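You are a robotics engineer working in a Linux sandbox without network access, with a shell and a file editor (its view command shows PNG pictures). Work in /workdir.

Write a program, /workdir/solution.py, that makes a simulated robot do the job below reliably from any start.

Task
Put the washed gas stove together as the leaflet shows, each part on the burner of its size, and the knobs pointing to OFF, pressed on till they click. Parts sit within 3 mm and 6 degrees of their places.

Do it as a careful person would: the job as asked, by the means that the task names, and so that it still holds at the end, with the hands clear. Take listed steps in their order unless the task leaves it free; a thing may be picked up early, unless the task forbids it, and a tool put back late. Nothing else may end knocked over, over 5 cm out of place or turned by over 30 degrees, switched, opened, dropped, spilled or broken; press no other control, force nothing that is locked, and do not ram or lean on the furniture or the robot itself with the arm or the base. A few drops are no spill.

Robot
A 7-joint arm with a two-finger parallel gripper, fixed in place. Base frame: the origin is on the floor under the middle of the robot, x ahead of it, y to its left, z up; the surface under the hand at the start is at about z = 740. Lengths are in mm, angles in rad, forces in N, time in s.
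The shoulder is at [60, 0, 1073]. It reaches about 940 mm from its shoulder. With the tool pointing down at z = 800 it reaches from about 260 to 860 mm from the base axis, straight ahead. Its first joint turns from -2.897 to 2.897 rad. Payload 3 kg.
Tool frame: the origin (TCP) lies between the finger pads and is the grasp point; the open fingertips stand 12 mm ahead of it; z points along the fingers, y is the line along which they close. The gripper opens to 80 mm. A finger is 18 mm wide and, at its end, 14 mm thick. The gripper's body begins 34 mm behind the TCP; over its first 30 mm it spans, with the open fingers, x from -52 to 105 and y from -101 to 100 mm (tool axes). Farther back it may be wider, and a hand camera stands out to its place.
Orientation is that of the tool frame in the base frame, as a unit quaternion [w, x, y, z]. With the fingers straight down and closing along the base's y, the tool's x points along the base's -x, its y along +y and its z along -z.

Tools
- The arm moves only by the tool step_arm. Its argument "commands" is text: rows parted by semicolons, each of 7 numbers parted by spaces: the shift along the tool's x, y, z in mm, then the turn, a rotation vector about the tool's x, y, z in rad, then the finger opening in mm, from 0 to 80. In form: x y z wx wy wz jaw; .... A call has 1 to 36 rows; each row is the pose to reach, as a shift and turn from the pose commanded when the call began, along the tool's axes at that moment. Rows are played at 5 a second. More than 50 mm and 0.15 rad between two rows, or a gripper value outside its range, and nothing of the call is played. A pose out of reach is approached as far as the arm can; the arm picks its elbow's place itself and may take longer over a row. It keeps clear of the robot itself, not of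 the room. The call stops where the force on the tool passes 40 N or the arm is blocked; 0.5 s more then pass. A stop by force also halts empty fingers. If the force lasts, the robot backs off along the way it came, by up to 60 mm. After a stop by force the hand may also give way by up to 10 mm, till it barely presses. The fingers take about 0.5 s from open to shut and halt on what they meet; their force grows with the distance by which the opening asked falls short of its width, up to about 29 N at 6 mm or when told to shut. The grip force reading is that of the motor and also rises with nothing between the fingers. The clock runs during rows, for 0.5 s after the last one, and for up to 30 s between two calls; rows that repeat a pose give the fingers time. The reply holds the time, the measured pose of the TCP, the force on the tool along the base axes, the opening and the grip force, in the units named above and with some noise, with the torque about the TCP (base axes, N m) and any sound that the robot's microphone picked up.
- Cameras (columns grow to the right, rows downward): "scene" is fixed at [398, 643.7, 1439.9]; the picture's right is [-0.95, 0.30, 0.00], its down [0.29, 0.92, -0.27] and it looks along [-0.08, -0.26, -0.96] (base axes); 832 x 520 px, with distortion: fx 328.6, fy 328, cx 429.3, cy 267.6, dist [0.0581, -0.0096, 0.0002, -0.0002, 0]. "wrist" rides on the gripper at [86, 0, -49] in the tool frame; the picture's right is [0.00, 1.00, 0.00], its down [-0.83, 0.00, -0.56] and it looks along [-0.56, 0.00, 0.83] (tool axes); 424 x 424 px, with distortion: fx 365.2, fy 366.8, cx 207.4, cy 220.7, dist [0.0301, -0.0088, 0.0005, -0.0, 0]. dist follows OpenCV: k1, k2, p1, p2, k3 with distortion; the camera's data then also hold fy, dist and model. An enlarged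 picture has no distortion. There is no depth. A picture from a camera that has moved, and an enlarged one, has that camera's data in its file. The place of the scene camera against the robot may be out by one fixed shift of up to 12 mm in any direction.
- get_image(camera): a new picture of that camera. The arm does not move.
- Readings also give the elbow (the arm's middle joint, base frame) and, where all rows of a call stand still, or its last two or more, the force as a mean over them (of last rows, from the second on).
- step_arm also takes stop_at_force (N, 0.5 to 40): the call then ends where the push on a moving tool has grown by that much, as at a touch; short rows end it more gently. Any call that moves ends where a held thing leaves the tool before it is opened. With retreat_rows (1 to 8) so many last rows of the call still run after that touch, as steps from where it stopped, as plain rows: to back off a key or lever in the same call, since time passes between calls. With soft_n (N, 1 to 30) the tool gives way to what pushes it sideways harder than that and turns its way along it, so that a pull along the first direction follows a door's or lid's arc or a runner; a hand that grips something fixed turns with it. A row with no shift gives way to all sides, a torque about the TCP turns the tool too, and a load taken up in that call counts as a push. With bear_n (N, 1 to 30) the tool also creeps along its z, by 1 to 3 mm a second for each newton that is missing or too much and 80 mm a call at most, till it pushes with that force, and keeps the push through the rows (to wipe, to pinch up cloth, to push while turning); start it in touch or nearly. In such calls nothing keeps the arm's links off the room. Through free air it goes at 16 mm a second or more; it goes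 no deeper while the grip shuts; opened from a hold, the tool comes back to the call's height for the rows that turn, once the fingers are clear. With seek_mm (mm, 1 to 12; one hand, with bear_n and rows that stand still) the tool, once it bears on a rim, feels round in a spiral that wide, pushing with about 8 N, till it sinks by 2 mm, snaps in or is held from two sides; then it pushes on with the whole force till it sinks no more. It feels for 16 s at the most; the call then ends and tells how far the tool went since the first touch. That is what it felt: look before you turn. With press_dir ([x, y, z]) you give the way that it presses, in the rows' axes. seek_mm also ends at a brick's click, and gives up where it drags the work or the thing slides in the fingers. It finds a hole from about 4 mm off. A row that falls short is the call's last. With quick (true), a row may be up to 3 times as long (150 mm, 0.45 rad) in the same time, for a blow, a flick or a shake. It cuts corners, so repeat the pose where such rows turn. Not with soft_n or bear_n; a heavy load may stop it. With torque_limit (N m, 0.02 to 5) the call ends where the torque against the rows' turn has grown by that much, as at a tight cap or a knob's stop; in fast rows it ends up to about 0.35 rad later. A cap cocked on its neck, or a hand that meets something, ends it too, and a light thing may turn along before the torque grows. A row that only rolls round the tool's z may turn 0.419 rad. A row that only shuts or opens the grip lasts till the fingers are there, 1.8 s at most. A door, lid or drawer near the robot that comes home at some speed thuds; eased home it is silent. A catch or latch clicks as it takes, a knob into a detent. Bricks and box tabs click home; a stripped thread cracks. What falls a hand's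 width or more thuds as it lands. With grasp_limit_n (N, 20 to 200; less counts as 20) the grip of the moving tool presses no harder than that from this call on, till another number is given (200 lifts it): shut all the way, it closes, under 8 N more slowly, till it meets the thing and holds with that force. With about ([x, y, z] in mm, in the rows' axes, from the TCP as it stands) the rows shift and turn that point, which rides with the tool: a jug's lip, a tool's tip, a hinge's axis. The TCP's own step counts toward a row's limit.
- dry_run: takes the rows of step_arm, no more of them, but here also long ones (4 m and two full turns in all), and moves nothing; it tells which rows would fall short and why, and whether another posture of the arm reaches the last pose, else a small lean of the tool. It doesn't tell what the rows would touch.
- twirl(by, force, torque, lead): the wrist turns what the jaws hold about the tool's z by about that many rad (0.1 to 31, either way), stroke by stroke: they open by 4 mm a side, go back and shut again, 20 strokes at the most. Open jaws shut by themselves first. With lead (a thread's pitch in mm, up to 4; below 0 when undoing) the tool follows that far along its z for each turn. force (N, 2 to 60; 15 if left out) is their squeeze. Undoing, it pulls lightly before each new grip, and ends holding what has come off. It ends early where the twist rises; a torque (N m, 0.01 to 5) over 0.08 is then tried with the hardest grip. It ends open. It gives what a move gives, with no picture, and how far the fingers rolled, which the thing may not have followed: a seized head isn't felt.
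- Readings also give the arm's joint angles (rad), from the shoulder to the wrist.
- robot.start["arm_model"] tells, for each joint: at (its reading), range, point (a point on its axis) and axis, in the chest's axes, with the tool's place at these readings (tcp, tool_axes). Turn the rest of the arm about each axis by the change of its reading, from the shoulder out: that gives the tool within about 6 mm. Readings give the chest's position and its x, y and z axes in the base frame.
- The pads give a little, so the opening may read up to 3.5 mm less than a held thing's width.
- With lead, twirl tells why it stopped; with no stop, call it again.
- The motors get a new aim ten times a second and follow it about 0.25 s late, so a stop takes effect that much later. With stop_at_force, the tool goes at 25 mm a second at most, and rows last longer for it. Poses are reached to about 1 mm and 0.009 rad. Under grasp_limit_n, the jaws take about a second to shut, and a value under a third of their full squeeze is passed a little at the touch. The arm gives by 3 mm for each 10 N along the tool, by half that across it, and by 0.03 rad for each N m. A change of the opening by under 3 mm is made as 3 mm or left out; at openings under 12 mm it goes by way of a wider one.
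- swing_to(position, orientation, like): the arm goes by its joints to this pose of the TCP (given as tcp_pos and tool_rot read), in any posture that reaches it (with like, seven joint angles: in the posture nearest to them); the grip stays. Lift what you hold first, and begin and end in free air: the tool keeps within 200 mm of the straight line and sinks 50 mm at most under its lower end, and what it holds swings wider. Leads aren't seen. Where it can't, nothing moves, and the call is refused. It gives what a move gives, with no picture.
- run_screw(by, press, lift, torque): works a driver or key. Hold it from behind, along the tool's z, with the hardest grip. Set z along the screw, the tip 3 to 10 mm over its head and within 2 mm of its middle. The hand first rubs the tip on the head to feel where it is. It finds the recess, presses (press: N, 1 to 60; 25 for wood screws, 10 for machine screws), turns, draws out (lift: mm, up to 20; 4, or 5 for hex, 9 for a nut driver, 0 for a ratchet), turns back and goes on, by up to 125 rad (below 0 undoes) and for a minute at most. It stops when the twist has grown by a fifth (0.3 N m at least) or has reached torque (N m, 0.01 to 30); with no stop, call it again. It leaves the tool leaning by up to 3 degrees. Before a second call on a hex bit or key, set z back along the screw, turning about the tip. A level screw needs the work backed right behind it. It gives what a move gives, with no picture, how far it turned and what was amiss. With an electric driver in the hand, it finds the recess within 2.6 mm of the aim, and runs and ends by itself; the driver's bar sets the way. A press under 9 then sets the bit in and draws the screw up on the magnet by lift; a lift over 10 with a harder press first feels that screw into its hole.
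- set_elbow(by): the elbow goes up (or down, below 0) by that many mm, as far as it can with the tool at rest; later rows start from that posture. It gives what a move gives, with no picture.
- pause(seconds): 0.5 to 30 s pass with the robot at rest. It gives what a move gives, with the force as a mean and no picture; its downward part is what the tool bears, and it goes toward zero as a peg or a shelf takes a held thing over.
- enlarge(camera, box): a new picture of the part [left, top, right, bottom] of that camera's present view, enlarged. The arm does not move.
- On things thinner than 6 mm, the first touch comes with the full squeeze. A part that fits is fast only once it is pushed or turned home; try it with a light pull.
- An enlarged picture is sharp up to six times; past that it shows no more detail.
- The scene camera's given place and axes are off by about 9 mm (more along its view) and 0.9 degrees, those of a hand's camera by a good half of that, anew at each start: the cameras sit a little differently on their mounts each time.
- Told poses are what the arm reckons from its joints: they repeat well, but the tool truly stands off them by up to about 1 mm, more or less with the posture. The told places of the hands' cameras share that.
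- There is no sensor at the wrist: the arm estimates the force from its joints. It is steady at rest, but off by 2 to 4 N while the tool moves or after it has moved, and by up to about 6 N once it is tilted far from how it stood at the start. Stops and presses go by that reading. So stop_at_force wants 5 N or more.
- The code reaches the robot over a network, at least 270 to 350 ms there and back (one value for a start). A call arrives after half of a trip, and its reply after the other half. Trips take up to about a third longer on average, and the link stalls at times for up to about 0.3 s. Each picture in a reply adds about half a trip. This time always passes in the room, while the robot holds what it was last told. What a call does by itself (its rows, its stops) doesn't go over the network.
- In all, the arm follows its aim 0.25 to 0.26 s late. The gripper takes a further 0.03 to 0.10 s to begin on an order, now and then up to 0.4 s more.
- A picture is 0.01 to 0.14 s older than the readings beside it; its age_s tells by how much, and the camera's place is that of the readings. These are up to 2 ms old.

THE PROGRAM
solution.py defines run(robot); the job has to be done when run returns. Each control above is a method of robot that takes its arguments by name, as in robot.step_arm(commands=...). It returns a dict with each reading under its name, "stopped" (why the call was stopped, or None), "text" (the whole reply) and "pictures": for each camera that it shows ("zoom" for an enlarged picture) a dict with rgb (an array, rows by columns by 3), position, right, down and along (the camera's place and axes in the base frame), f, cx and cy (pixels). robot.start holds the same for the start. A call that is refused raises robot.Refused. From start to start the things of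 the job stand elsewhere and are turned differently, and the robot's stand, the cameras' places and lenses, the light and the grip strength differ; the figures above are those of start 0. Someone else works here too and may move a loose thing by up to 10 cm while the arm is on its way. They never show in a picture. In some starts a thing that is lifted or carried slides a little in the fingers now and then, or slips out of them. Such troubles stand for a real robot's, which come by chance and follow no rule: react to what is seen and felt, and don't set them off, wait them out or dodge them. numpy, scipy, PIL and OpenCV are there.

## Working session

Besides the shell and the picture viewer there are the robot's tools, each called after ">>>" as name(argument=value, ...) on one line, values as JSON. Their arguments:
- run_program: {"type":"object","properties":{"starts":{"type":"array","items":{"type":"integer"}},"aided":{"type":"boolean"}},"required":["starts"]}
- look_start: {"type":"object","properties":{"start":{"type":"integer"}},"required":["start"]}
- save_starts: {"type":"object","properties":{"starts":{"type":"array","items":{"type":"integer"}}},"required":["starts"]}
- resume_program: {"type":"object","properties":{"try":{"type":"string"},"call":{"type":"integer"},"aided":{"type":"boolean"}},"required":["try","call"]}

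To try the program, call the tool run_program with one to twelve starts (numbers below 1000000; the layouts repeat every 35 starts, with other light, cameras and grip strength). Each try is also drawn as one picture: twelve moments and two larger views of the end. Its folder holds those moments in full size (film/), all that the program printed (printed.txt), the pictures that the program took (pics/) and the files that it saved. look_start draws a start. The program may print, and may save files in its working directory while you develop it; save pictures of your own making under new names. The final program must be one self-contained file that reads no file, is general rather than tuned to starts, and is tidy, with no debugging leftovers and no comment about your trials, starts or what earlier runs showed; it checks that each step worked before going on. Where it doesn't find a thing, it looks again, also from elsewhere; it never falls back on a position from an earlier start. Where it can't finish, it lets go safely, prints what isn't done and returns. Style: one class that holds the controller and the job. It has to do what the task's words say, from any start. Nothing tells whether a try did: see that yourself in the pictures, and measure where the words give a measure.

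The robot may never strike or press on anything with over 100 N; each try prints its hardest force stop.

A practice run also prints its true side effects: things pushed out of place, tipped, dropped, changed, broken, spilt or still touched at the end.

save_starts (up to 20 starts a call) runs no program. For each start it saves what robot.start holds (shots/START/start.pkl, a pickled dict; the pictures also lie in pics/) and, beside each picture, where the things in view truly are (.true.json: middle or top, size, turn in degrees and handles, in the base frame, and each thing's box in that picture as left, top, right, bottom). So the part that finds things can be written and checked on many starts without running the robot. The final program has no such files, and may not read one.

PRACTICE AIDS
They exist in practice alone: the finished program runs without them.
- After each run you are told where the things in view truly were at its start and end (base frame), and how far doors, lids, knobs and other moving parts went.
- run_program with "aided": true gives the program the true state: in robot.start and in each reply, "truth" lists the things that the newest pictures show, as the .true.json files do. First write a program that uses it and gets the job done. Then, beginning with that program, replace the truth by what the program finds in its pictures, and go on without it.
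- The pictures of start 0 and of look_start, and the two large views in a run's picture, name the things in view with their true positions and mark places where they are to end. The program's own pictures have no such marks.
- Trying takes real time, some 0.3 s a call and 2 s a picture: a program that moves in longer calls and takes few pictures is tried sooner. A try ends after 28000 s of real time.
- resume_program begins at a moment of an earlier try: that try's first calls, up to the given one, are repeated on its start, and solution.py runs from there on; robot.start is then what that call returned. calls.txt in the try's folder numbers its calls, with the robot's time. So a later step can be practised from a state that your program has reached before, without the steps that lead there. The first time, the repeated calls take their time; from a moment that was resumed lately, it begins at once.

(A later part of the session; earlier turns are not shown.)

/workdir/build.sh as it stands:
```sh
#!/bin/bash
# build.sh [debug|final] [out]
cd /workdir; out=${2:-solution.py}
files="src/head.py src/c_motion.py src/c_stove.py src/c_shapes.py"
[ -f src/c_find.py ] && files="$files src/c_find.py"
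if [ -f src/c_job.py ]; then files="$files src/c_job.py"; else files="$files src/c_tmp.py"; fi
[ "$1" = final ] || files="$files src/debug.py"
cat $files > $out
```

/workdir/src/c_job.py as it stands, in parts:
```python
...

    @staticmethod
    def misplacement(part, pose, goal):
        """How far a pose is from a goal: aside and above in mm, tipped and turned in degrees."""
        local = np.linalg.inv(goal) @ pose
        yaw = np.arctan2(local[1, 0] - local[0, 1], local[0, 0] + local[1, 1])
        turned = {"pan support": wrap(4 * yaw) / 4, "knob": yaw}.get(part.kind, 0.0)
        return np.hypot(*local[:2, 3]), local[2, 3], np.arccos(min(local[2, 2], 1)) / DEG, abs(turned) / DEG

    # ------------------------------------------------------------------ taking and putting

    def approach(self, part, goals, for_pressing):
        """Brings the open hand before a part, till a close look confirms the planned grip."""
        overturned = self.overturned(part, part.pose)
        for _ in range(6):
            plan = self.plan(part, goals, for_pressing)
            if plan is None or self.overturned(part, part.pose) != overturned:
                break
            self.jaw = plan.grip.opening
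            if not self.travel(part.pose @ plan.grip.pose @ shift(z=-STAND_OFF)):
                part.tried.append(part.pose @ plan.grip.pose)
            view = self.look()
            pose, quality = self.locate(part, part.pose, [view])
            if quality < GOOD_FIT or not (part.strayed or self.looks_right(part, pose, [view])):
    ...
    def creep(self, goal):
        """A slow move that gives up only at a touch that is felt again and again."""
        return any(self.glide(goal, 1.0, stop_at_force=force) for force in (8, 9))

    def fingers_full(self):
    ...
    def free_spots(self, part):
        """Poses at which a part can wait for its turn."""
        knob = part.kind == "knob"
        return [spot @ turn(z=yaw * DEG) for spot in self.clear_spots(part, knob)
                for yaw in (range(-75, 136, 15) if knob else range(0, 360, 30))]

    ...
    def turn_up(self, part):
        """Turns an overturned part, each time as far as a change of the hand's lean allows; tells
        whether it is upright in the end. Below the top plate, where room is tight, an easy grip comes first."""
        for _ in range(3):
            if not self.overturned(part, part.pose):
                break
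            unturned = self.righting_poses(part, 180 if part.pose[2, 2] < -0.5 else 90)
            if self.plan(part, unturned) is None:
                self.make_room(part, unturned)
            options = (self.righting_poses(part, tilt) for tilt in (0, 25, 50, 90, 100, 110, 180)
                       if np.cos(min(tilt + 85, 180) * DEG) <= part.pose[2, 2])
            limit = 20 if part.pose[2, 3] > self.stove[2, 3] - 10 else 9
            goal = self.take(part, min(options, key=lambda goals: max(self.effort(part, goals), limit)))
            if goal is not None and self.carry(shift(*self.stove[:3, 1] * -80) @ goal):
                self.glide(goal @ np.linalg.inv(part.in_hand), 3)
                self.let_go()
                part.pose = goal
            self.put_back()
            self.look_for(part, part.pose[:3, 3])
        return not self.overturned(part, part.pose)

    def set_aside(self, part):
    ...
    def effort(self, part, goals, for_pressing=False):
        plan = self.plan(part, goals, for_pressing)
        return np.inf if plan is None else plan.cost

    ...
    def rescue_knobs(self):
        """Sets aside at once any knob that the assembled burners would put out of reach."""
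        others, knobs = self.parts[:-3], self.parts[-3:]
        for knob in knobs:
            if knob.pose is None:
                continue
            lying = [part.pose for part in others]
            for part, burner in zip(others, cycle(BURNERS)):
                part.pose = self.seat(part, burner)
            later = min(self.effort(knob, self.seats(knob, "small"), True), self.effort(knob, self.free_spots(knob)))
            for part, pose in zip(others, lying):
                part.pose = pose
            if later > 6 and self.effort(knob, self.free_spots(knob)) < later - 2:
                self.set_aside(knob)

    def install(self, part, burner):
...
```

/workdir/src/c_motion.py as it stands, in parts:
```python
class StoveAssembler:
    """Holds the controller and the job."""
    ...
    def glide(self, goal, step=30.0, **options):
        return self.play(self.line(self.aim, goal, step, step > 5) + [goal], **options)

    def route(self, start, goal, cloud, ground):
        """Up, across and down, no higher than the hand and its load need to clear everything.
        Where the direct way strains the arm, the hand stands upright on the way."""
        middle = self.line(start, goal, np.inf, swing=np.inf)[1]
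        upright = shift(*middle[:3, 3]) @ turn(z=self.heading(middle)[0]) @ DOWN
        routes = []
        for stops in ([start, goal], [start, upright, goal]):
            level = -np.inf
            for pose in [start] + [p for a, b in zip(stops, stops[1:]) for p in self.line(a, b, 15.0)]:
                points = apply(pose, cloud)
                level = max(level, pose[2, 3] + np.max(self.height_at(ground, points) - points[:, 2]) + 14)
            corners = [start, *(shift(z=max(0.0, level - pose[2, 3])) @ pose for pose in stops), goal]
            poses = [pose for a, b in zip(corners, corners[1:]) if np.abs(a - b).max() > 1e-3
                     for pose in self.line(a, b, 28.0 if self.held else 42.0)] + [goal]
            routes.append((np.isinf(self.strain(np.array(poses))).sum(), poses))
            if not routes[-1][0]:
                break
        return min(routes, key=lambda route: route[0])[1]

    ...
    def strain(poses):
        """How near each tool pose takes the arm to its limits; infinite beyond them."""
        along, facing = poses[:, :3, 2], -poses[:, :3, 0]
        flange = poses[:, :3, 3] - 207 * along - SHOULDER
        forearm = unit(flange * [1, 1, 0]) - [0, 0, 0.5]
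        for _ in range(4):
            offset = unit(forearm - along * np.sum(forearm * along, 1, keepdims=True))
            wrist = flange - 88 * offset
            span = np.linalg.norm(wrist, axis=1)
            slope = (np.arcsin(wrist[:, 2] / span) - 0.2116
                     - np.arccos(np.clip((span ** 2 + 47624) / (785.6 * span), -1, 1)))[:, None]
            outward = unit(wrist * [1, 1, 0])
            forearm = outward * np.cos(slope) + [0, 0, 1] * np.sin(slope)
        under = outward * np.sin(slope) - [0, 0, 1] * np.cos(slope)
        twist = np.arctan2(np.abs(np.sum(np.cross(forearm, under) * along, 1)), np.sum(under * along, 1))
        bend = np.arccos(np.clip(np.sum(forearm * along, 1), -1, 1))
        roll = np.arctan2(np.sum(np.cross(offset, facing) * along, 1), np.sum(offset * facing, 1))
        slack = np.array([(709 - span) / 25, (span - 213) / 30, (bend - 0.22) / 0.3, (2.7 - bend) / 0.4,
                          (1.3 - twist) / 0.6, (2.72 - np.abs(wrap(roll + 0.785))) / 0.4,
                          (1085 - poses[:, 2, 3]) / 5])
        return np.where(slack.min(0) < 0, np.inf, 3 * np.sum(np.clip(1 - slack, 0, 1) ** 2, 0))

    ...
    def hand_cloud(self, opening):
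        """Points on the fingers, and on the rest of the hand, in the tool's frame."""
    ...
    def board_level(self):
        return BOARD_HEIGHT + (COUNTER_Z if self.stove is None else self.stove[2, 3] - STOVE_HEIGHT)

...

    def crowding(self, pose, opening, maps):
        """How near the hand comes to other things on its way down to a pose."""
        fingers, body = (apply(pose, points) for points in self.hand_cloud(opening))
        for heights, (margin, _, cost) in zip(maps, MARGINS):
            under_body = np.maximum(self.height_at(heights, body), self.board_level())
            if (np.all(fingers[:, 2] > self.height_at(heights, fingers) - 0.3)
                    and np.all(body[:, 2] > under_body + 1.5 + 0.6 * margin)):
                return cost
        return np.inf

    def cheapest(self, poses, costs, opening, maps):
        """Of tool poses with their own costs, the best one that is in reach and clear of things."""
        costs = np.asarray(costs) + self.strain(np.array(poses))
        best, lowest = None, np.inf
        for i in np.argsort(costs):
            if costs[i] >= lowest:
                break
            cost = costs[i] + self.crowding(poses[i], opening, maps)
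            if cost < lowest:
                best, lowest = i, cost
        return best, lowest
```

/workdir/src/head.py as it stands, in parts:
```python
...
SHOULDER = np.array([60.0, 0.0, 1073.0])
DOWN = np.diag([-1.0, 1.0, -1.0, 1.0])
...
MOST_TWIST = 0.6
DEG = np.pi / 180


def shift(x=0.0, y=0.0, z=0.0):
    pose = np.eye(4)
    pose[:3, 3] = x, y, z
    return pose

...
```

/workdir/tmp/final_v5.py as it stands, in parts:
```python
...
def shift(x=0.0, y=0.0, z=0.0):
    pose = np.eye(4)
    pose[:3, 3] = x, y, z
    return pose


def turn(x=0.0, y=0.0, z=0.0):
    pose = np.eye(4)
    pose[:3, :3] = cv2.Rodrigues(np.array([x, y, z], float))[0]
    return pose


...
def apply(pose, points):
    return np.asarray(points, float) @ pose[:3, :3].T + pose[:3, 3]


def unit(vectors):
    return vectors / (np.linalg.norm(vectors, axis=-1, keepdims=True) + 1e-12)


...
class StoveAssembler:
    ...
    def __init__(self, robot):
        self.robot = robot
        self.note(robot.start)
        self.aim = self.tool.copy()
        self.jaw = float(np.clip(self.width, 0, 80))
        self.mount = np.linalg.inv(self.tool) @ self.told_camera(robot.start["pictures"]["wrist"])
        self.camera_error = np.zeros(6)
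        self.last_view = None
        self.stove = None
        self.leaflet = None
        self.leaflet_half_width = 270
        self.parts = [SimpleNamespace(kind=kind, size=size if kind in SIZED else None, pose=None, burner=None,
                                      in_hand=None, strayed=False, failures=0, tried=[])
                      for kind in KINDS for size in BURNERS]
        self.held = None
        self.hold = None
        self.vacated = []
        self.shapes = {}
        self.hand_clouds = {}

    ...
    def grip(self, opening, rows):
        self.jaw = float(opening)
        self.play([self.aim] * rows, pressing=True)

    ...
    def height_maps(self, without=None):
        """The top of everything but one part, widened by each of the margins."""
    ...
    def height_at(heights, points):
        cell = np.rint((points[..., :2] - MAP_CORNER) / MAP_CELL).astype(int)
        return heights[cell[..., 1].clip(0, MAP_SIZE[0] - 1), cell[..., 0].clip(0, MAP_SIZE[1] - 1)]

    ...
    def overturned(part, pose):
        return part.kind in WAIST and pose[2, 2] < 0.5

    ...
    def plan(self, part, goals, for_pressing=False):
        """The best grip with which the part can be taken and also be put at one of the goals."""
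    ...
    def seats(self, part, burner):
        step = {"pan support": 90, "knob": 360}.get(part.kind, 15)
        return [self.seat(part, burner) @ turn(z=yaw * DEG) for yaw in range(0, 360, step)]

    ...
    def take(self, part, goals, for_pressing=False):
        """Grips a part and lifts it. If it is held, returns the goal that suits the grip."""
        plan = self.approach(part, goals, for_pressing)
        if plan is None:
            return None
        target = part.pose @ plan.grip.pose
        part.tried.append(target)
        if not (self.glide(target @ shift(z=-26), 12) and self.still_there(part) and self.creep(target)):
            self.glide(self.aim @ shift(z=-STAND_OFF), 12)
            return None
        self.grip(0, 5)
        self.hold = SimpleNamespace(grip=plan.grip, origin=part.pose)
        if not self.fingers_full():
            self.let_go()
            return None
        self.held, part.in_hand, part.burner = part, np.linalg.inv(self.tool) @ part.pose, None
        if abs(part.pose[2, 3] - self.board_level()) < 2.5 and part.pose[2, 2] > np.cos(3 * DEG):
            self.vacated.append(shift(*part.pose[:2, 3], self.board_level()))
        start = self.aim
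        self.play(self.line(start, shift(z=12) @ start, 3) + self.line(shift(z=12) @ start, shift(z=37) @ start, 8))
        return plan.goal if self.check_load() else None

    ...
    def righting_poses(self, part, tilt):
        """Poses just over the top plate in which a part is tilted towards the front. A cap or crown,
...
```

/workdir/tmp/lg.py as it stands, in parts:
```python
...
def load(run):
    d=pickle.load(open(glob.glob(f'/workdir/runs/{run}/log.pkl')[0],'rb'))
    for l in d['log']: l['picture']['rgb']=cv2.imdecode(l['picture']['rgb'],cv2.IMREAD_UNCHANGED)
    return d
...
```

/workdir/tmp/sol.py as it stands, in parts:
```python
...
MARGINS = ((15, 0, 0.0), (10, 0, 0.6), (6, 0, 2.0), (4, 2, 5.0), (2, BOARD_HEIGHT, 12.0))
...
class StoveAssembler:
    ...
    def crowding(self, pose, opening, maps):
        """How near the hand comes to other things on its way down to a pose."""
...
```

View /workdir/tmp/m228.png

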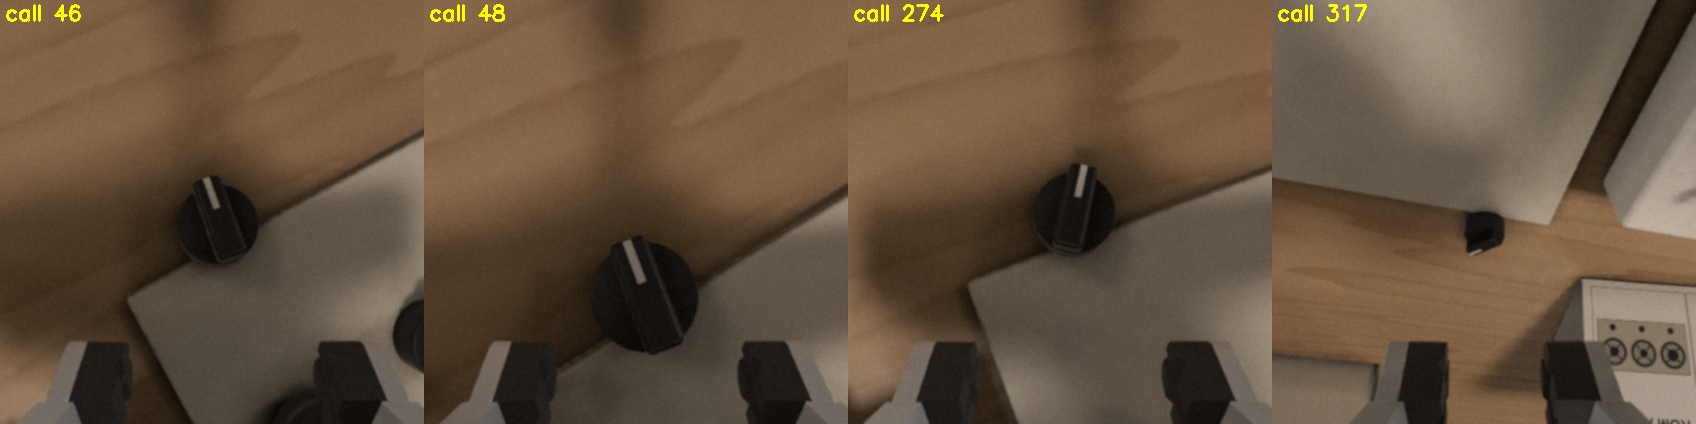

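```bash
cd /workdir && cat > solution.py <<'E'
def run(robot):
    print("\n".join(l[:200] for l in robot.start["text"].splitlines() if not l.startswith(("chest", "moment"))))
E
```

```text
(no output)
```

>>> resume_program(try="059_start228", call=49)

```text
start 228: the program ran to its end; ended at 128 s after 0 calls; force stops 0; side effects: none; picture: runs/060_start228/film.png
truly, at the start (base frame, mm): gas stove middle [536.0, 293.0, 782.0], turned -45.0 degrees; large drip dish middle [945.0, -54.0, 754.0], turned -45.0 degrees; large burner crown middle [329.0, 654.0, 758.0], turned -45.0 degrees; large burner cap middle [838.0, 11.0, 755.0], turned -45.0 degrees; pan support middle [85.0, 594.0, 775.0], turned -45.0 degrees; small drip dish middle [836.0, -164.0, 754.0], turned -45.0 degrees; small burner crown middle [138.0, 477.0, 758.0], turned -45.0 degrees; small burner cap middle [827.0, 120.0, 755.0], turned -45.0 degrees; pan support middle [262.0, 537.0, 775.0], turned -30.0 degrees; medium drip dish middle [696.0, -73.0, 754.0], turned 106.0 degrees; medium burner crown middle [187.0, 385.0, 758.0], turned 135.0 degrees; medium burner cap middle [764.0, 71.0, 755.0], turned -45.0 degrees; pan support middle [205.0, 714.0, 775.0], turned -15.0 degrees; stove knob middle [385.0, 591.0, 761.0], turned -45.0 degrees; stove knob middle [909.0, 196.0, 758.0], turned -55.0 degrees; stove knob middle [887.0, 74.0, 761.0], turned -60.0 degrees
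truly, at the end (base frame, mm): gas stove middle [536.0, 293.0, 782.0], turned -45.0 degrees; large drip dish middle [945.0, -54.0, 754.0], turned -45.0 degrees; large burner crown middle [329.0, 654.0, 758.0], turned -45.0 degrees; pan support middle [85.0, 594.0, 775.0], turned -45.0 degrees; small drip dish middle [836.0, -164.0, 754.0], turned -45.0 degrees; small burner crown middle [138.0, 477.0, 758.0], turned -45.0 degrees; small burner cap middle [827.0, 120.0, 755.0], turned -45.0 degrees; pan support middle [262.0, 537.0, 775.0], turned -30.0 degrees; medium drip dish middle [696.0, -73.0, 754.0], turned 106.0 degrees; medium burner crown middle [187.0, 385.0, 758.0], turned 135.0 degrees; pan support middle [205.0, 714.0, 775.0], turned -15.0 degrees; stove knob middle [385.0, 591.0, 761.0], turned -45.0 degrees; stove knob middle [909.0, 196.0, 758.0], turned -55.0 degrees; drip dish board middle [849.0, -21.0, 744.0], turned -45.0 degrees; stove leaflet middle [763.0, 519.0, 873.0], turned -38.0 degrees
t: 128.1
tcp_pos: [905.3, 197.0, 775.0]
tool_rot: [0.036, 0.943, 0.154, 0.293]
ft_force: [0.7, -0.5, 0.2]
width: 49.9
gripper_force: 0.1
joint angles: [0.079, 1.36, 0.274, 0.855, -0.744, 0.412, -2.8]
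elbow: [382.8, 48.0, 1062.0]
joints allow a turn about the tool's z of: [5.585, -0.873]
the forearm leant on something, up to 12 N
stops so far: 1
stopped in row 26: the arm was blocked; the commanded pose is now the measured one
```

>>> resume_program(try="059_start228", call=50)

```text
start 228: the program ran to its end; ended at 130 s after 0 calls; force stops 0; side effects: cook body is still touched; picture: runs/061_start228/film.png
truly, at the start (base frame, mm): gas stove middle [536.0, 293.0, 782.0], turned -45.0 degrees; large drip dish middle [945.0, -54.0, 754.0], turned -45.0 degrees; large burner crown middle [329.0, 654.0, 758.0], turned -45.0 degrees; large burner cap middle [838.0, 11.0, 755.0], turned -45.0 degrees; pan support middle [85.0, 594.0, 775.0], turned -45.0 degrees; small drip dish middle [836.0, -164.0, 754.0], turned -45.0 degrees; small burner crown middle [138.0, 477.0, 758.0], turned -45.0 degrees; small burner cap middle [827.0, 120.0, 755.0], turned -45.0 degrees; pan support middle [262.0, 537.0, 775.0], turned -30.0 degrees; medium drip dish middle [696.0, -73.0, 754.0], turned 106.0 degrees; medium burner crown middle [187.0, 385.0, 758.0], turned 135.0 degrees; medium burner cap middle [764.0, 71.0, 755.0], turned -45.0 degrees; pan support middle [205.0, 714.0, 775.0], turned -15.0 degrees; stove knob middle [385.0, 591.0, 761.0], turned -45.0 degrees; stove knob middle [909.0, 196.0, 758.0], turned -55.0 degrees; stove knob middle [887.0, 74.0, 761.0], turned -60.0 degrees
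truly, at the end (base frame, mm): gas stove middle [536.0, 293.0, 782.0], turned -45.0 degrees; large drip dish middle [945.0, -54.0, 754.0], turned -45.0 degrees; large burner crown middle [329.0, 654.0, 758.0], turned -45.0 degrees; pan support middle [85.0, 594.0, 775.0], turned -45.0 degrees; small drip dish middle [836.0, -164.0, 754.0], turned -45.0 degrees; small burner crown middle [138.0, 477.0, 758.0], turned -45.0 degrees; small burner cap middle [827.0, 120.0, 755.0], turned -45.0 degrees; pan support middle [262.0, 537.0, 775.0], turned -30.0 degrees; medium drip dish middle [696.0, -73.0, 754.0], turned 106.0 degrees; medium burner crown middle [187.0, 385.0, 758.0], turned 135.0 degrees; pan support middle [205.0, 714.0, 775.0], turned -15.0 degrees; stove knob middle [385.0, 591.0, 761.0], turned -45.0 degrees; stove knob middle [909.0, 196.0, 758.0], turned -55.0 degrees; drip dish board middle [849.0, -21.0, 744.0], turned -45.0 degrees; stove leaflet middle [763.0, 519.0, 873.0], turned -38.0 degrees
t: 130.1
tcp_pos: [907.6, 196.1, 776.2]
tool_rot: [0.036, 0.942, 0.152, 0.296]
ft_force: [1.0, 0.4, 0.8]
width: 49.9
gripper_force: 0.1
joint angles: [0.08, 1.374, 0.276, 0.831, -0.738, 0.415, -2.808]
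elbow: [382.8, 48.0, 1057.0]
joints allow a turn about the tool's z of: [5.585, -0.873]
the forearm leant on something, up to 28 N
stops so far: 1
```

```bash
cd /workdir && cp tmp/final_v5.py solution.py && md5sum solution.py
```

```text
ad29d49bd3eb25de8f24956a10bf6aa4  solution.py
```

```bash
cd /workdir && grep -l "leant" runs/*/diag.txt runs/*/printed.txt 2>/dev/null | wc -l; grep -h "leant" runs/*/diag.txt | wc -l; grep "leant" runs/*/diag.txt | cut -c1-200 | head -30; python - <<'E'
import pickle
s=pickle.load(open('shots/0/start.pkl','rb'))
import pprint; pprint.pprint(s['arm_model'],width=200,compact=True)
E
ls runs/*/log.pkl | wc -l
```

```text
2
0
{'at': [1.37584, -0.51103, 0.03683, 2.68117, 0.02199, 0.97145, 1.39591],
 'axis': [[0.0, 0.0, 1.0], [-0.9811, 0.1937, 0.0], [-0.0947, -0.4798, 0.8723], [-0.9866, 0.1621, -0.018], [0.1438, 0.8129, -0.5643], [-0.9847, 0.1743, 0.0001], [-0.0001, -0.0002, -1.0]],
 'point': [[60.0, 0.0, 0.0], [60.0, 0.0, 0.0], [30.1, -151.6, 275.6], [41.0, -80.5, 316.0], [102.6, 277.8, 167.4], [102.6, 277.8, 167.4], [117.9, 364.5, 60.3]],
 'range': [[-2.86234, 2.86234], [-1.72788, 1.72788], [-2.86234, 2.86234], [0.10472, 3.03687], [-2.86234, 2.86234], [-0.57596, 3.12414], [-3.64774, 2.07694]],
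 'slides': [False, False, False, False, False, False, False],
 'tcp': [117.9, 364.5, -39.7],
 'tool_axes': [[-1.0, 0.0003, 0.0001], [0.0003, 1.0, -0.0002], [-0.0001, -0.0002, -1.0]]}
115
```

```bash
cd /workdir && ls runs/061_start228/film; python - <<'E'
import cv2,glob
f=sorted(glob.glob('runs/061_start228/film/*'))
im=cv2.imread('runs/061_start228/film.png'); print(im.shape)
cv2.imwrite('tmp/lean.png',cv2.resize(im[-400:,:640],None,fx=1.5,fy=1.5,interpolation=cv2.INTER_CUBIC))
E
```

```text
00_122s.png
01_122s.png
02_122s.png
03_130s.png
04_130s.png
05_130s.png
06_130s.png
07_130s.png
08_130s.png
09_130s.png
10_130s.png
11_130s.png
(1000, 1280, 3)
```

View /workdir/tmp/lean.png

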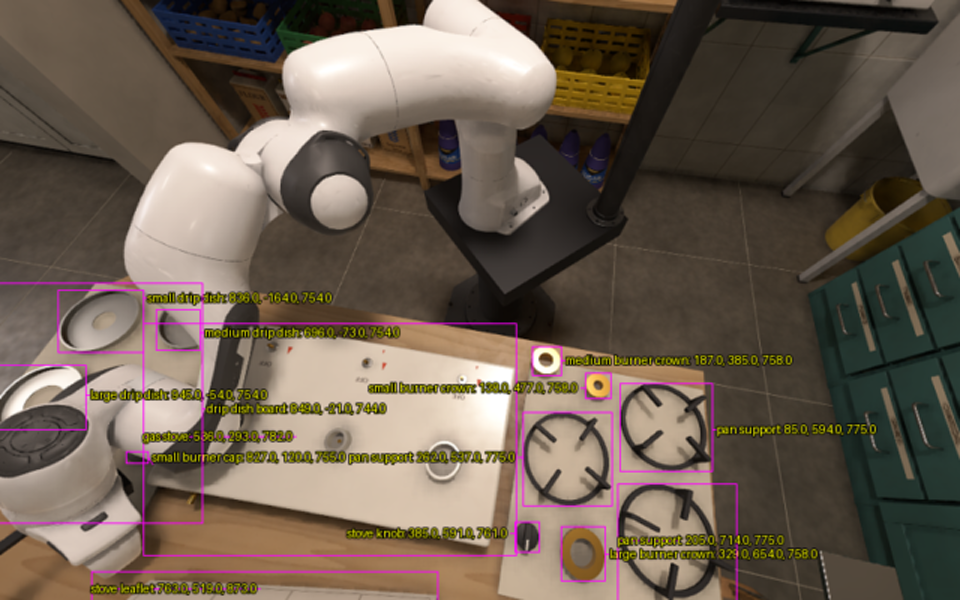

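```bash
cd /workdir && export OMP_NUM_THREADS=1 && cat > tmp/fa.py <<'E'
import pickle,glob,sys,numpy as np,cv2
sys.path.insert(0,'tmp')
import final_v5 as S
np.set_printoptions(suppress=True,precision=1,linewidth=200)
M=pickle.load(open('shots/0/start.pkl','rb'))['arm_model']
def fk(q):
    T=np.eye(4); out=[]
    for i in range(7):
        p=np.array(M['point'][i])+[0,0,1073]; a=np.array(M['axis'][i])
        out.append((S.apply(T,p),T[:3,:3]@a))
        T=T@S.shift(*p)@S.turn(*(a*(q[i]-M['at'][i])))@S.shift(*-p)
    return out,S.apply(T,np.array(M['tcp'])+[0,0,1073])
def frame(q):
    o,tcp=fk(q); w=o[5][0]; side=o[5][1]; f=o[4][1]
    F=np.eye(4); F[:3,0]=np.cross(side,f); F[:3,1]=side; F[:3,2]=f; F[:3,3]=w
    return F,tcp
def predicted(pose):
    poses=pose[None]; unit=S.unit
    along=poses[:,:3,2]; flange=poses[:,:3,3]-207*along-S.SHOULDER
    forearm=unit(flange*[1,1,0])-[0,0,.5]
    for _ in range(4):
        offset=unit(forearm-along*np.sum(forearm*along,1,keepdims=True)); wrist=flange-88*offset
        span=np.linalg.norm(wrist,axis=1)
        slope=(np.arcsin(wrist[:,2]/span)-0.2116-np.arccos(np.clip((span**2+47624)/(785.6*span),-1,1)))[:,None]
        outward=unit(wrist*[1,1,0]); forearm=outward*np.cos(slope)+[0,0,1]*np.sin(slope)
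    side=np.cross(offset,along)[0]; F=np.eye(4); F[:3,0]=np.cross(side,forearm[0]); F[:3,1]=side; F[:3,2]=forearm[0]; F[:3,3]=wrist[0]+S.SHOULDER
    return F
a=np.arange(0,360,20)*S.DEG
ring=lambda r,y,z=0: np.c_[r*np.cos(a),np.full(len(a),y),z+r*np.sin(a)]
P=np.vstack([ring(45,115),ring(30,130),ring(52,60),ring(50,-45),ring(35,115,-70),ring(35,105,-140)])
if __name__=='__main__':
    stove=S.shift(536+18.4,293+18.4,806)@S.turn(z=-44.5*S.DEG)
    for q,tcp,rot in (([0.079,1.36,0.274,0.855,-0.744,0.412,-2.8],[905.3,197,775],[0.036,0.943,0.154,0.293]),([0.08,1.374,0.276,0.831,-0.738,0.415,-2.808],[907.6,196.1,776.2],[0.036,0.942,0.152,0.296])):
        F,t=frame(q); L=S.apply(np.linalg.inv(stove)@F,P); i=L[:,2].argsort()[:3]
        T=S.shift(*tcp); T[:3,:3]=S.Rotation.from_quat(rot[1:]+rot[:1]).as_matrix(); G=predicted(T)
        print('tcp',t,'wrist',F[:3,3],'side',F[:3,1]*100,'| pred',G[:3,3],G[:3,1]*100,S.apply(G,P)[:,2].min().round()); print(L[i].tolist().__repr__()[:0],L[i].ravel(),P[i].ravel())
        print('socket in link5',S.apply(np.linalg.inv(F)@stove,[170,0,18]))
    rows=[]
    for f in sorted(glob.glob('runs/*/log.pkl')):
        try: L=pickle.load(open(f,'rb')); mv=L['moves']; st=L['stove']
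        except Exception: continue
        if st is None: continue
        for m in mv:
            if len(m)<7 or m[1][2,3]>900: continue
            F,t=frame(m[2]); A=S.apply(F,P)
            if A[:,2].min()>930: continue
            G=predicted(m[1]); B=S.apply(G,P); loc=S.apply(np.linalg.inv(st),A)
            over=(abs(loc[:,0])<270)&(loc[:,1]>-180)&(loc[:,1]<110)
            rows.append((f.split('/')[1],m[0],A[:,2].min(),B[:,2].min(),loc[over,2].min() if over.any() else 999,m[2],m[1]))
    pickle.dump(rows,open('tmp/fa.pkl','wb')); print(len(rows))
    seen=set()
    for r in sorted(rows,key=lambda r:r[4]):
        if r[0] in seen: continue
        seen.add(r[0]); print(r[0],r[1],'low %.0f pred %.0f over stove %.0f'%r[2:5],np.round(r[5],2).tolist())
        if len(seen)>14: break
    d=np.array([r[3]-r[2] for r in rows]); print('pred-actual',np.percentile(d,[0,1,10,50,90,99,100]))
E
timeout 550 python tmp/fa.py
```

```text
tcp [905.  198.2 774.7] wrist [731.5 139.5 905.3] side [-51.6  79.  -33.1] | pred [724.8 151.4 901.3] [-39.6  88.5 -24.6] 829.0
 [155.7  23.6  18.9 151.7   8.6  20.8 157.9  38.7  22.1] [ 34.5 115.   28.9  42.3 115.   15.4  22.5 115.   39. ]
socket in link5 [52.2 97.4 17.4]
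tcp [907.8 196.8 774.9] wrist [733.  138.9 904.3] side [-50.7  79.7 -32.7] | pred [726.3 150.7 901.3] [-39.3  88.5 -24.8] 829.0
 [157.4  25.8  18.2 153.3  10.9  19.9 159.7  40.9  21.5] [ 34.5 115.   28.9  42.3 115.   15.4  22.5 115.   39. ]
socket in link5 [52.7 97.9 14.7]
1826
056_start181 234 low 818 pred 818 over stove 27 [0.06, 1.37, -0.0, 0.83, -0.4, 0.36, -2.56]
020_start18 51 low 840 pred 844 over stove 34 [0.14, 1.37, 0.17, 0.82, -0.4, 0.44, -3.08]
017_start6 282 low 818 pred 823 over stove 43 [-0.09, 1.4, 0.28, 0.81, -0.74, 0.39, -2.57]
022_start62 232 low 852 pred 855 over stove 47 [0.06, 1.36, 0.22, 0.83, -0.35, 0.49, -2.98]
031_start48 422 low 854 pred 851 over stove 47 [-0.64, 1.3, -0.19, 0.94, 0.1, 0.44, -0.24]
044_start22 359 low 852 pred 856 over stove 48 [-0.95, 1.4, 0.28, 0.78, -0.43, 0.53, -2.96]
044_start25 436 low 840 pred 841 over stove 56 [0.05, 1.34, 0.18, 0.84, -0.61, 0.57, -2.4]
032_start53 383 low 859 pred 857 over stove 56 [-0.0, 1.38, 0.43, 0.84, -0.45, 0.46, -0.26]
032_start48 341 low 863 pred 860 over stove 58 [-0.64, 1.31, -0.21, 0.89, 0.16, 0.5, -0.28]
020_start13 289 low 864 pred 858 over stove 59 [-0.58, 1.33, -0.32, 0.88, 0.25, 0.54, -0.27]
021_start22 284 low 858 pred 856 over stove 60 [-0.76, 1.37, -0.1, 0.8, 0.14, 0.49, -3.18]
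044_start13 480 low 865 pred 863 over stove 60 [-0.63, 1.32, -0.22, 0.88, 0.18, 0.52, -0.3]
022_start65 249 low 869 pred 869 over stove 63 [0.22, 1.26, 0.2, 0.93, -0.57, 0.68, -2.77]
039_start138 276 low 870 pred 872 over stove 64 [0.34, 1.06, -0.06, 1.26, -0.49, 0.68, -3.07]
032_start55 297 low 840 pred 839 over stove 66 [0.21, 1.28, -0.17, 0.96, -0.19, 0.49, -2.45]
pred-actual [-12.5  -7.4  -3.3   0.1   3.2  15.   46. ]
```

```bash
cd /workdir && python - <<'E'
import re
p='src/c_motion.py'; s=open(p).read()
old=s[s.index("    @staticmethod\n    def strain(poses):"):s.index("        under = outward * np.sin(slope)")]
new='''    @staticmethod
    def arm_at(poses):
        """For tool poses, with the elbow up: the wrist's place from the shoulder, the direction in
        which the last joint stands off from it, and the slope of the forearm."""
        along = poses[:, :3, 2]
        flange = poses[:, :3, 3] - 207 * along - SHOULDER
        forearm = unit(flange * [1, 1, 0]) - [0, 0, 0.5]
        for _ in range(4):
            offset = unit(forearm - along * np.sum(forearm * along, 1, keepdims=True))
            wrist = flange - 88 * offset
            span = np.linalg.norm(wrist, axis=1)
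            slope = (np.arcsin(wrist[:, 2] / span) - 0.2116
                     - np.arccos(np.clip((span ** 2 + 47624) / (785.6 * span), -1, 1)))[:, None]
            forearm = unit(wrist * [1, 1, 0]) * np.cos(slope) + [0, 0, 1] * np.sin(slope)
        return wrist, offset, forearm

    def strain(self, poses):
        """How near each tool pose takes the arm to its limits; infinite beyond them."""
        along, facing = poses[:, :3, 2], -poses[:, :3, 0]
        wrist, offset, forearm = self.arm_at(poses)
        span, level = np.linalg.norm(wrist, axis=1), unit(np.cross([0, 0, 1], wrist))
'''
s=s.replace(old,new.replace("and the slope of the forearm","and that of the forearm"))
s=s.replace('''        under = outward * np.sin(slope) - [0, 0, 1] * np.cos(slope)
        twist = np.arctan2(np.abs(np.sum(np.cross(forearm, under) * along, 1)), np.sum(under * along, 1))
''','''        twist = np.arctan2(np.abs(np.sum(level * along, 1)), np.sum(np.cross(level, forearm) * along, 1))
''')
s=s.replace('''    @staticmethod
    def finger_blocks(opening):''','''    def wrist_cloud(self, pose):
        """Points on the forearm's end, which bulges to one side and hangs low at a long reach."""
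        wrist, offset, forearm = (vectors[0] for vectors in self.arm_at(pose[None]))
        side = np.cross(offset, pose[:3, 2])
        return SHOULDER + wrist + WRIST_HOUSING @ np.array([np.cross(forearm, side), forearm, side])

    @staticmethod
    def finger_blocks(opening):''')
s=s.replace('''                points = apply(pose, cloud)
                level =''','''                points = np.vstack([apply(pose, cloud), self.wrist_cloud(pose)])
                level =''')
s=s.replace('''        """How near the hand comes to other things on its way down to a pose."""
        fingers, body = (apply(pose, points) for points in self.hand_cloud(opening))
''','''        """How near the hand and the wrist come to other things on the way down to a pose."""
        fingers, body = (apply(pose, points) for points in self.hand_cloud(opening))
        body = np.vstack([body, self.wrist_cloud(pose) - [0, 0, 8]])
''')
open(p,'w').write(s)
p='src/head.py'; s=open(p).read()
s=s.replace('''DEG = np.pi / 180
''','''DEG = np.pi / 180
# Rings round the axis of the wrist's bend: across the forearm, along it, and along that axis.
WRIST_HOUSING = np.array([(radius * np.cos(angle), radius * np.sin(angle) - back, out)
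                          for radius, back, out in ((50, 0, -45), (52, 0, -15), (52, 0, 20), (52, 0, 55), (50, 0, 80),
                                                    (48, 0, 100), (45, 0, 115), (30, 0, 130), (35, 70, 115))
                          for angle in np.arange(0, 360, 12) * DEG])
''')
open(p,'w').write(s)
p='src/c_job.py'; s=open(p).read()
s=s.replace('''        """A slow move that gives up only at a touch that is felt again and again."""
        return any(self.glide(goal, 1.0, stop_at_force=force) for force in (8, 9))
''','''        """A slow move that gives up at a touch that the hand feels twice, or the arm once."""
        return self.glide(goal, 1.0, stop_at_force=8) or (
            "leant" not in self.reply["text"] and self.glide(goal, 1.0, stop_at_force=9))
''')
s=s.replace('''            if later > 6 and self.effort(knob, self.free_spots(knob)) < later - 2:
                self.set_aside(knob)
''','''            for _ in range(3):
                if later <= 6 or self.effort(knob, self.free_spots(knob)) >= later - 2 or self.set_aside(knob):
                    break
''')
open(p,'w').write(s)
E
./build.sh final tmp/v6.py && awk 'length>120' tmp/v6.py | wc -l && grep -n "StoveAssembler.strain\|cls.strain" tmp/v6.py src/debug.py; export OMP_NUM_THREADS=1; cat > tmp/w1.py <<'E'
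import sys,pickle,numpy as np
sys.path.insert(0,'tmp')
import final_v5 as A, v6 as B, fa
rows=pickle.load(open('tmp/fa.pkl','rb')); T=np.array([r[6] for r in rows])
rng=np.random.default_rng(0); R=np.array([A.shift(*rng.uniform([200,-700,750],[950,700,1000]))@A.turn(z=rng.uniform(-3,3))@A.DOWN@A.turn(*rng.normal(0,.4,2)) for _ in range(5000)])
b=B.StoveAssembler.__new__(B.StoveAssembler)
for X in (T,R):
    u,v=A.StoveAssembler.strain(X),b.strain(X); print('strain same',np.array_equal(np.isinf(u),np.isinf(v)),np.abs(u-v)[np.isfinite(u)].max())
d=np.array([b.wrist_cloud(r[6])[:,2].min()-r[2] for r in rows]); low=np.array([r[2] for r in rows])
print('pred-actual, low ones',np.percentile(d[low<880],[0,1,50,99,100]).round(1),(low<880).sum())
E
python tmp/w1.py 2>&1 | grep -v Warn
```

```text
0
  u,v=A.StoveAssembler.strain(X),b.strain(X); print('strain same',np.array_equal(np.isinf(u),np.isinf(v)),np.abs(u-v)[np.isfinite(u)].max())
strain same True 4.04121180963557e-14
strain same True 7.105427357601002e-14
pred-actual, low ones [-10.1  -9.7   0.2   6.3   6.7] 94
```

```bash
cd /workdir && export OMP_NUM_THREADS=1; cat > tmp/w2.py <<'E'
import sys,pickle,numpy as np,warnings,time
from types import SimpleNamespace as NS
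warnings.simplefilter('ignore')
sys.path.insert(0,'tmp')
import final_v5 as A, v6 as B
start=pickle.load(open('shots/0/start.pkl','rb'))
def make(M,e):
    s=M.StoveAssembler(NS(start=start)); s.stove=e['stove']; s.leaflet=e['leaflet']
    s.parts=[NS(**{'strayed':False,'failures':0,**q,'tried':[]}) for q in e['parts']]; return s
def info(s,b,part,plan):
    if plan is None: return 'NONE'
    T=part.pose@plan.grip.pose; W=b.wrist_cloud(T); h=b.height_maps(b.parts[[q is part for q in s.parts].index(True)])[-1]
    return 'c%.1f lean %.0f gap %.0f'%(plan.cost,np.degrees(np.arccos(-T[2,2])),(W[:,2]-b.height_at(h,W)).min())
if __name__=='__main__':
    rows=pickle.load(open('tmp/fa.pkl','rb')); runs=sorted({r[0] for r in rows if r[2]<885 and r[0]>='020'})
    for run in runs:
        L=pickle.load(open(f'runs/{run}/log.pkl','rb')); calls=[r[1] for r in rows if r[0]==run and r[2]<885]; done=set()
        for e in L['log']:
            if 'still_there' not in e['tag'] or not any(0<c-e['call']<3 for c in calls): continue
            a,b=make(A,e),make(B,e)
            i=min((k for k,q in enumerate(a.parts) if q.pose is not None and not q.burner),key=lambda k:np.linalg.norm((a.parts[k].pose-e['tool']@A.shift(z=26))[:3,3]))
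            if i in done: continue
            done.add(i); out=[]
            for s in (a,b):
                p=s.parts[i]
                if s.overturned(p,p.pose): goals=s.righting_poses(p,180 if p.pose[2,2]<-.5 else 90)
                else: goals=s.free_spots(p) if p.kind=='knob' else s.seats(p,p.size or 'small')
                out.append(info(s,b,p,s.plan(p,goals)))
            print(run,e['call'],a.parts[i].kind,'|',out[0],'|','same' if out[0]==out[1] else out[1],flush=True)
E
timeout 570 python tmp/w2.py > tmp/w2.txt; grep -c same tmp/w2.txt; grep -v same tmp/w2.txt | head -30
```

```text
33
022_start62 231 knob | c9.7 lean 28 gap 10 | c11.7 lean 28 gap 47
031_start48 420 knob | c11.4 lean 28 gap 46 | c11.7 lean 24 gap 78
032_start53 382 knob | c10.9 lean 31 gap 36 | c15.0 lean 29 gap 22
```

```bash
cd /workdir && export OMP_NUM_THREADS=1; cat > tmp/w3.py <<'E'
import sys; sys.path.insert(0,'tmp')
from w2 import *
rng=np.random.default_rng(1)
for run in ('020_start18','032_start53'):
    L=pickle.load(open(f'runs/{run}/log.pkl','rb'))
    e=next(e for e in L['log'] if 'still_there' in e['tag']); print(run,e['tag'][:70])
    for n in range(8):
        a,b=make(A,e),make(B,e)
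        i=min((k for k in range(12,15) if a.parts[k].pose is not None),key=lambda k:np.linalg.norm(a.parts[k].pose[:2,3]-[909,196]))
        P=a.parts[i].pose.copy(); Q=A.turn(*rng.normal(0,.04,3))@P; Q[:3,3]=P[:3,3]+rng.normal(0,1.5,3)*[1,1,.5]
        a.parts[i].pose=b.parts[i].pose=Q
        print(Q[:3,3].round(),*[info(s,b,s.parts[i],s.plan(s.parts[i],s.free_spots(s.parts[i]))) for s in (a,b)],sep=' | ',flush=True)
E
timeout 570 python tmp/w3.py
```

```text
020_start18 still_there<still_there<take<set_aside<set_aside<rescue_knobs
[903. 196. 744.] | c15.1 lean 29 gap 33 | c15.1 lean 29 gap 33
[905. 195. 744.] | c16.4 lean 32 gap 18 | c16.4 lean 32 gap 18
[906. 195. 744.] | c15.6 lean 30 gap 30 | c15.6 lean 30 gap 30
[904. 196. 745.] | c16.4 lean 30 gap 31 | c16.4 lean 30 gap 31
[904. 195. 744.] | c22.0 lean 32 gap 20 | c22.0 lean 32 gap 20
[908. 195. 744.] | c15.1 lean 31 gap 28 | c15.1 lean 31 gap 28
[905. 193. 743.] | c15.6 lean 31 gap 28 | c15.6 lean 31 gap 28
[905. 195. 744.] | c15.7 lean 30 gap 26 | c15.7 lean 30 gap 26
032_start53 still_there<still_there<take<install<install<install<install_all
[905. 194. 746.] | c15.6 lean 31 gap 32 | c15.6 lean 31 gap 32
[906. 191. 746.] | c14.2 lean 29 gap 39 | c14.2 lean 29 gap 39
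[904. 194. 746.] | c16.4 lean 31 gap 33 | c16.4 lean 31 gap 33
[906. 195. 746.] | c17.8 lean 33 gap 28 | c17.8 lean 33 gap 28
[907. 193. 745.] | c16.8 lean 33 gap 16 | c18.2 lean 33 gap 16
[906. 191. 746.] | c14.7 lean 30 gap 29 | c14.7 lean 30 gap 29
[906. 194. 747.] | c16.6 lean 31 gap 30 | c16.6 lean 31 gap 30
[905. 195. 745.] | c17.2 lean 32 gap 25 | c17.2 lean 32 gap 25
```

```bash
cd /workdir && export OMP_NUM_THREADS=1; cat > tmp/w4.py <<'E'
import sys; sys.path.insert(0,'tmp')
from w2 import *
import fa
L=pickle.load(open('runs/020_start18/log.pkl','rb')); e=next(e for e in L['log'] if 'still_there' in e['tag']); a,b=make(A,e),make(B,e)
T=A.shift(907.6,196.1,776.2); T[:3,:3]=A.Rotation.from_quat([0.942,0.152,0.296,0.036]).as_matrix()
i=min(range(12,15),key=lambda k:np.linalg.norm(a.parts[k].pose[:2,3]-[909,196])); maps=b.height_maps(b.parts[i])
W=b.wrist_cloud(T); print('crowding v5',a.crowding(T,50,maps),'v6',b.crowding(T,50,maps),'gaps',[(W[:,2]-b.height_at(h,W)).min().round() for h in maps])
def actual(q):
    F,_=fa.frame(q); return F[:3,3]+B.WRIST_HOUSING@np.array([np.cross(F[:3,2],F[:3,1]),F[:3,2],F[:3,1]])
Wa=actual([0.08,1.374,0.276,0.831,-0.738,0.415,-2.808]); print('actual gaps',[(Wa[:,2]-b.height_at(h,Wa)).min().round() for h in maps],'shift of lowest',(W-Wa)[Wa[:,2].argmin()].round())
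rows=[r for r in pickle.load(open('tmp/fa.pkl','rb')) if r[2]<885]; d=[]
for r in rows:
    Wa=actual(r[5]); v=(b.wrist_cloud(r[6])-Wa)[Wa[:,2].argmin()]; d.append((np.hypot(*v[:2]),v[2]))
print(len(d),'lateral',np.percentile(np.array(d)[:,0],[50,90,100]).round(),'vertical',np.percentile(np.array(d)[:,1],[0,50,90,100]).round())
E
python tmp/w4.py
```

```text
crowding v5 2.0 v6 inf gaps [np.float64(8.0), np.float64(8.0), np.float64(9.0), np.float64(11.0), np.float64(11.0)]
actual gaps [np.float64(0.0), np.float64(0.0), np.float64(0.0), np.float64(0.0), np.float64(1.0)] shift of lowest [ 2. 24.  5.]
102 lateral [14. 30. 58.] vertical [-6.  0.  5.  8.]
```

```bash
cd /workdir && export OMP_NUM_THREADS=1; python - <<'E'
p='src/c_motion.py'; s=open(p).read()
s=s.replace('''        """How near the hand and the wrist come to other things on the way down to a pose."""
        fingers, body = (apply(pose, points) for points in self.hand_cloud(opening))
        body = np.vstack([body, self.wrist_cloud(pose) - [0, 0, 8]])
''','''        """How near the hand comes to other things on its way down to a pose. The wrist, whose
        posture the arm chooses itself, is always given the widest margin."""
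        wrist = self.wrist_cloud(pose)
        gap = np.min(wrist[:, 2] - self.height_at(maps[0], wrist))
        if gap < 16:
            return np.inf
        fingers, body = (apply(pose, points) for points in self.hand_cloud(opening))
''')
s=s.replace('''                    and np.all(body[:, 2] > under_body + 1.5 + 0.6 * margin)):
                return cost
''','''                    and np.all(body[:, 2] > under_body + 1.5 + 0.6 * margin)):
                return cost + max(0.0, 32 - gap) / 6
''')
open(p,'w').write(s)
E
./build.sh final tmp/v6.py; sed -i 's/\])\])\[-1\]$/])])[0]/' tmp/w2.py; grep -n "height_maps" tmp/w2.py | cut -c1-170; (timeout 570 python tmp/w2.py > tmp/w2.txt &  timeout 570 python tmp/w3.py > tmp/w3.txt; wait); grep -c same tmp/w2.txt; grep -v same tmp/w2.txt; cut -c1-80 tmp/w3.txt
```

```text
12:    T=part.pose@plan.grip.pose; W=b.wrist_cloud(T); h=b.height_maps(b.parts[[q is part for q in s.parts].index(True)])[-1]
27
020_start13 288 knob | c11.4 lean 26 gap 56 | c11.9 lean 26 gap 56
020_start18 50 knob | c15.1 lean 31 gap 25 | c16.9 lean 30 gap 39
022_start62 231 knob | c9.7 lean 28 gap 10 | c11.7 lean 28 gap 47
022_start65 248 knob | c7.5 lean 22 gap 35 | c9.6 lean 22 gap 35
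022_start68 315 knob | c10.3 lean 24 gap 70 | c10.7 lean 24 gap 70
031_start48 420 knob | c11.4 lean 28 gap 46 | c11.7 lean 24 gap 78
032_start48 340 knob | c11.2 lean 26 gap 54 | c9.2 lean 27 gap 85
032_start53 382 knob | c10.9 lean 31 gap 36 | NONE
056_start181 233 knob | c12.7 lean 36 gap 36 | c14.4 lean 36 gap 36
020_start18 still_there<still_there<take<set_aside<set_aside<rescue_knobs
[903. 196. 744.] | c15.1 lean 29 gap 33 | c15.5 lean 29 gap 33
[905. 195. 744.] | c16.4 lean 32 gap 18 | c18.9 lean 32 gap 18
[906. 195. 744.] | c15.6 lean 30 gap 30 | c16.5 lean 30 gap 30
[904. 196. 745.] | c16.4 lean 30 gap 31 | c17.2 lean 30 gap 31
[904. 195. 744.] | c22.0 lean 32 gap 20 | c24.2 lean 32 gap 20
[908. 195. 744.] | c15.1 lean 31 gap 28 | c16.3 lean 31 gap 28
[905. 193. 743.] | c15.6 lean 31 gap 28 | c16.9 lean 31 gap 28
[905. 195. 744.] | c15.7 lean 30 gap 26 | c17.5 lean 30 gap 26
032_start53 still_there<still_there<take<install<install<install<install_all
[905. 194. 746.] | c15.6 lean 31 gap 32 | c16.2 lean 31 gap 32
[906. 191. 746.] | c14.2 lean 29 gap 39 | c14.4 lean 29 gap 39
[904. 194. 746.] | c16.4 lean 31 gap 33 | c16.8 lean 31 gap 33
[906. 195. 746.] | c17.8 lean 33 gap 28 | c19.2 lean 33 gap 28
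[907. 193. 745.] | c16.8 lean 33 gap 16 | c20.0 lean 32 gap 29
[906. 191. 746.] | c14.7 lean 30 gap 29 | c15.8 lean 30 gap 29
[906. 194. 747.] | c16.6 lean 31 gap 30 | c17.3 lean 30 gap 44
[905. 195. 745.] | c17.2 lean 32 gap 25 | c19.1 lean 32 gap 25
```

```bash
cd /workdir && export OMP_NUM_THREADS=1; python - <<'E'
p='src/c_motion.py'; s=open(p).read()
old=s[s.index("    def crowding(self"):s.index("    def cheapest(self")]
new='''    def crowding(self, pose, opening, maps):
        """How near the hand and the wrist come to other things on the way down to a pose. The
        wrist, whose posture the arm chooses itself, is given more room."""
        fingers, body = (apply(pose, points) for points in self.hand_cloud(opening))
        wrist = self.wrist_cloud(pose)
        gaps = [np.min(wrist[:, 2] - self.height_at(heights, wrist)) for heights in maps]
        for heights, gap, (margin, _, cost) in zip(maps, gaps, MARGINS):
            under_body = np.maximum(self.height_at(heights, body), self.board_level())
            if (gap > 16 and np.all(fingers[:, 2] > self.height_at(heights, fingers) - 0.3)
                    and np.all(body[:, 2] > under_body + 1.5 + 0.6 * margin)):
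                return cost + max(0.0, 32 - gaps[0]) / 6
        return np.inf

'''
open(p,'w').write(s.replace(old,new))
E
./build.sh final tmp/v6.py; python tmp/w4.py | head -1 | cut -c1-40; (timeout 550 python tmp/w2.py > tmp/w2.txt &  timeout 550 python tmp/w3.py > tmp/w3.txt; wait); grep -c same tmp/w2.txt; grep -v same tmp/w2.txt | cut -d'|' -f1,3; grep -c NONE tmp/w3.txt; ./build.sh debug && python -c "import solution"
```

```text
crowding v5 2.0 v6 inf gaps [np.float64(
27
020_start13 288 knob | c11.9 lean 26 gap 56
020_start18 50 knob | c16.9 lean 30 gap 39
022_start62 231 knob | c11.7 lean 28 gap 47
022_start65 248 knob | c9.6 lean 22 gap 35
022_start68 315 knob | c10.7 lean 24 gap 70
031_start48 420 knob | c11.7 lean 24 gap 78
032_start48 340 knob | c9.2 lean 27 gap 85
032_start53 382 knob | c18.9 lean 28 gap 41
056_start181 233 knob | c14.4 lean 36 gap 36
0
```

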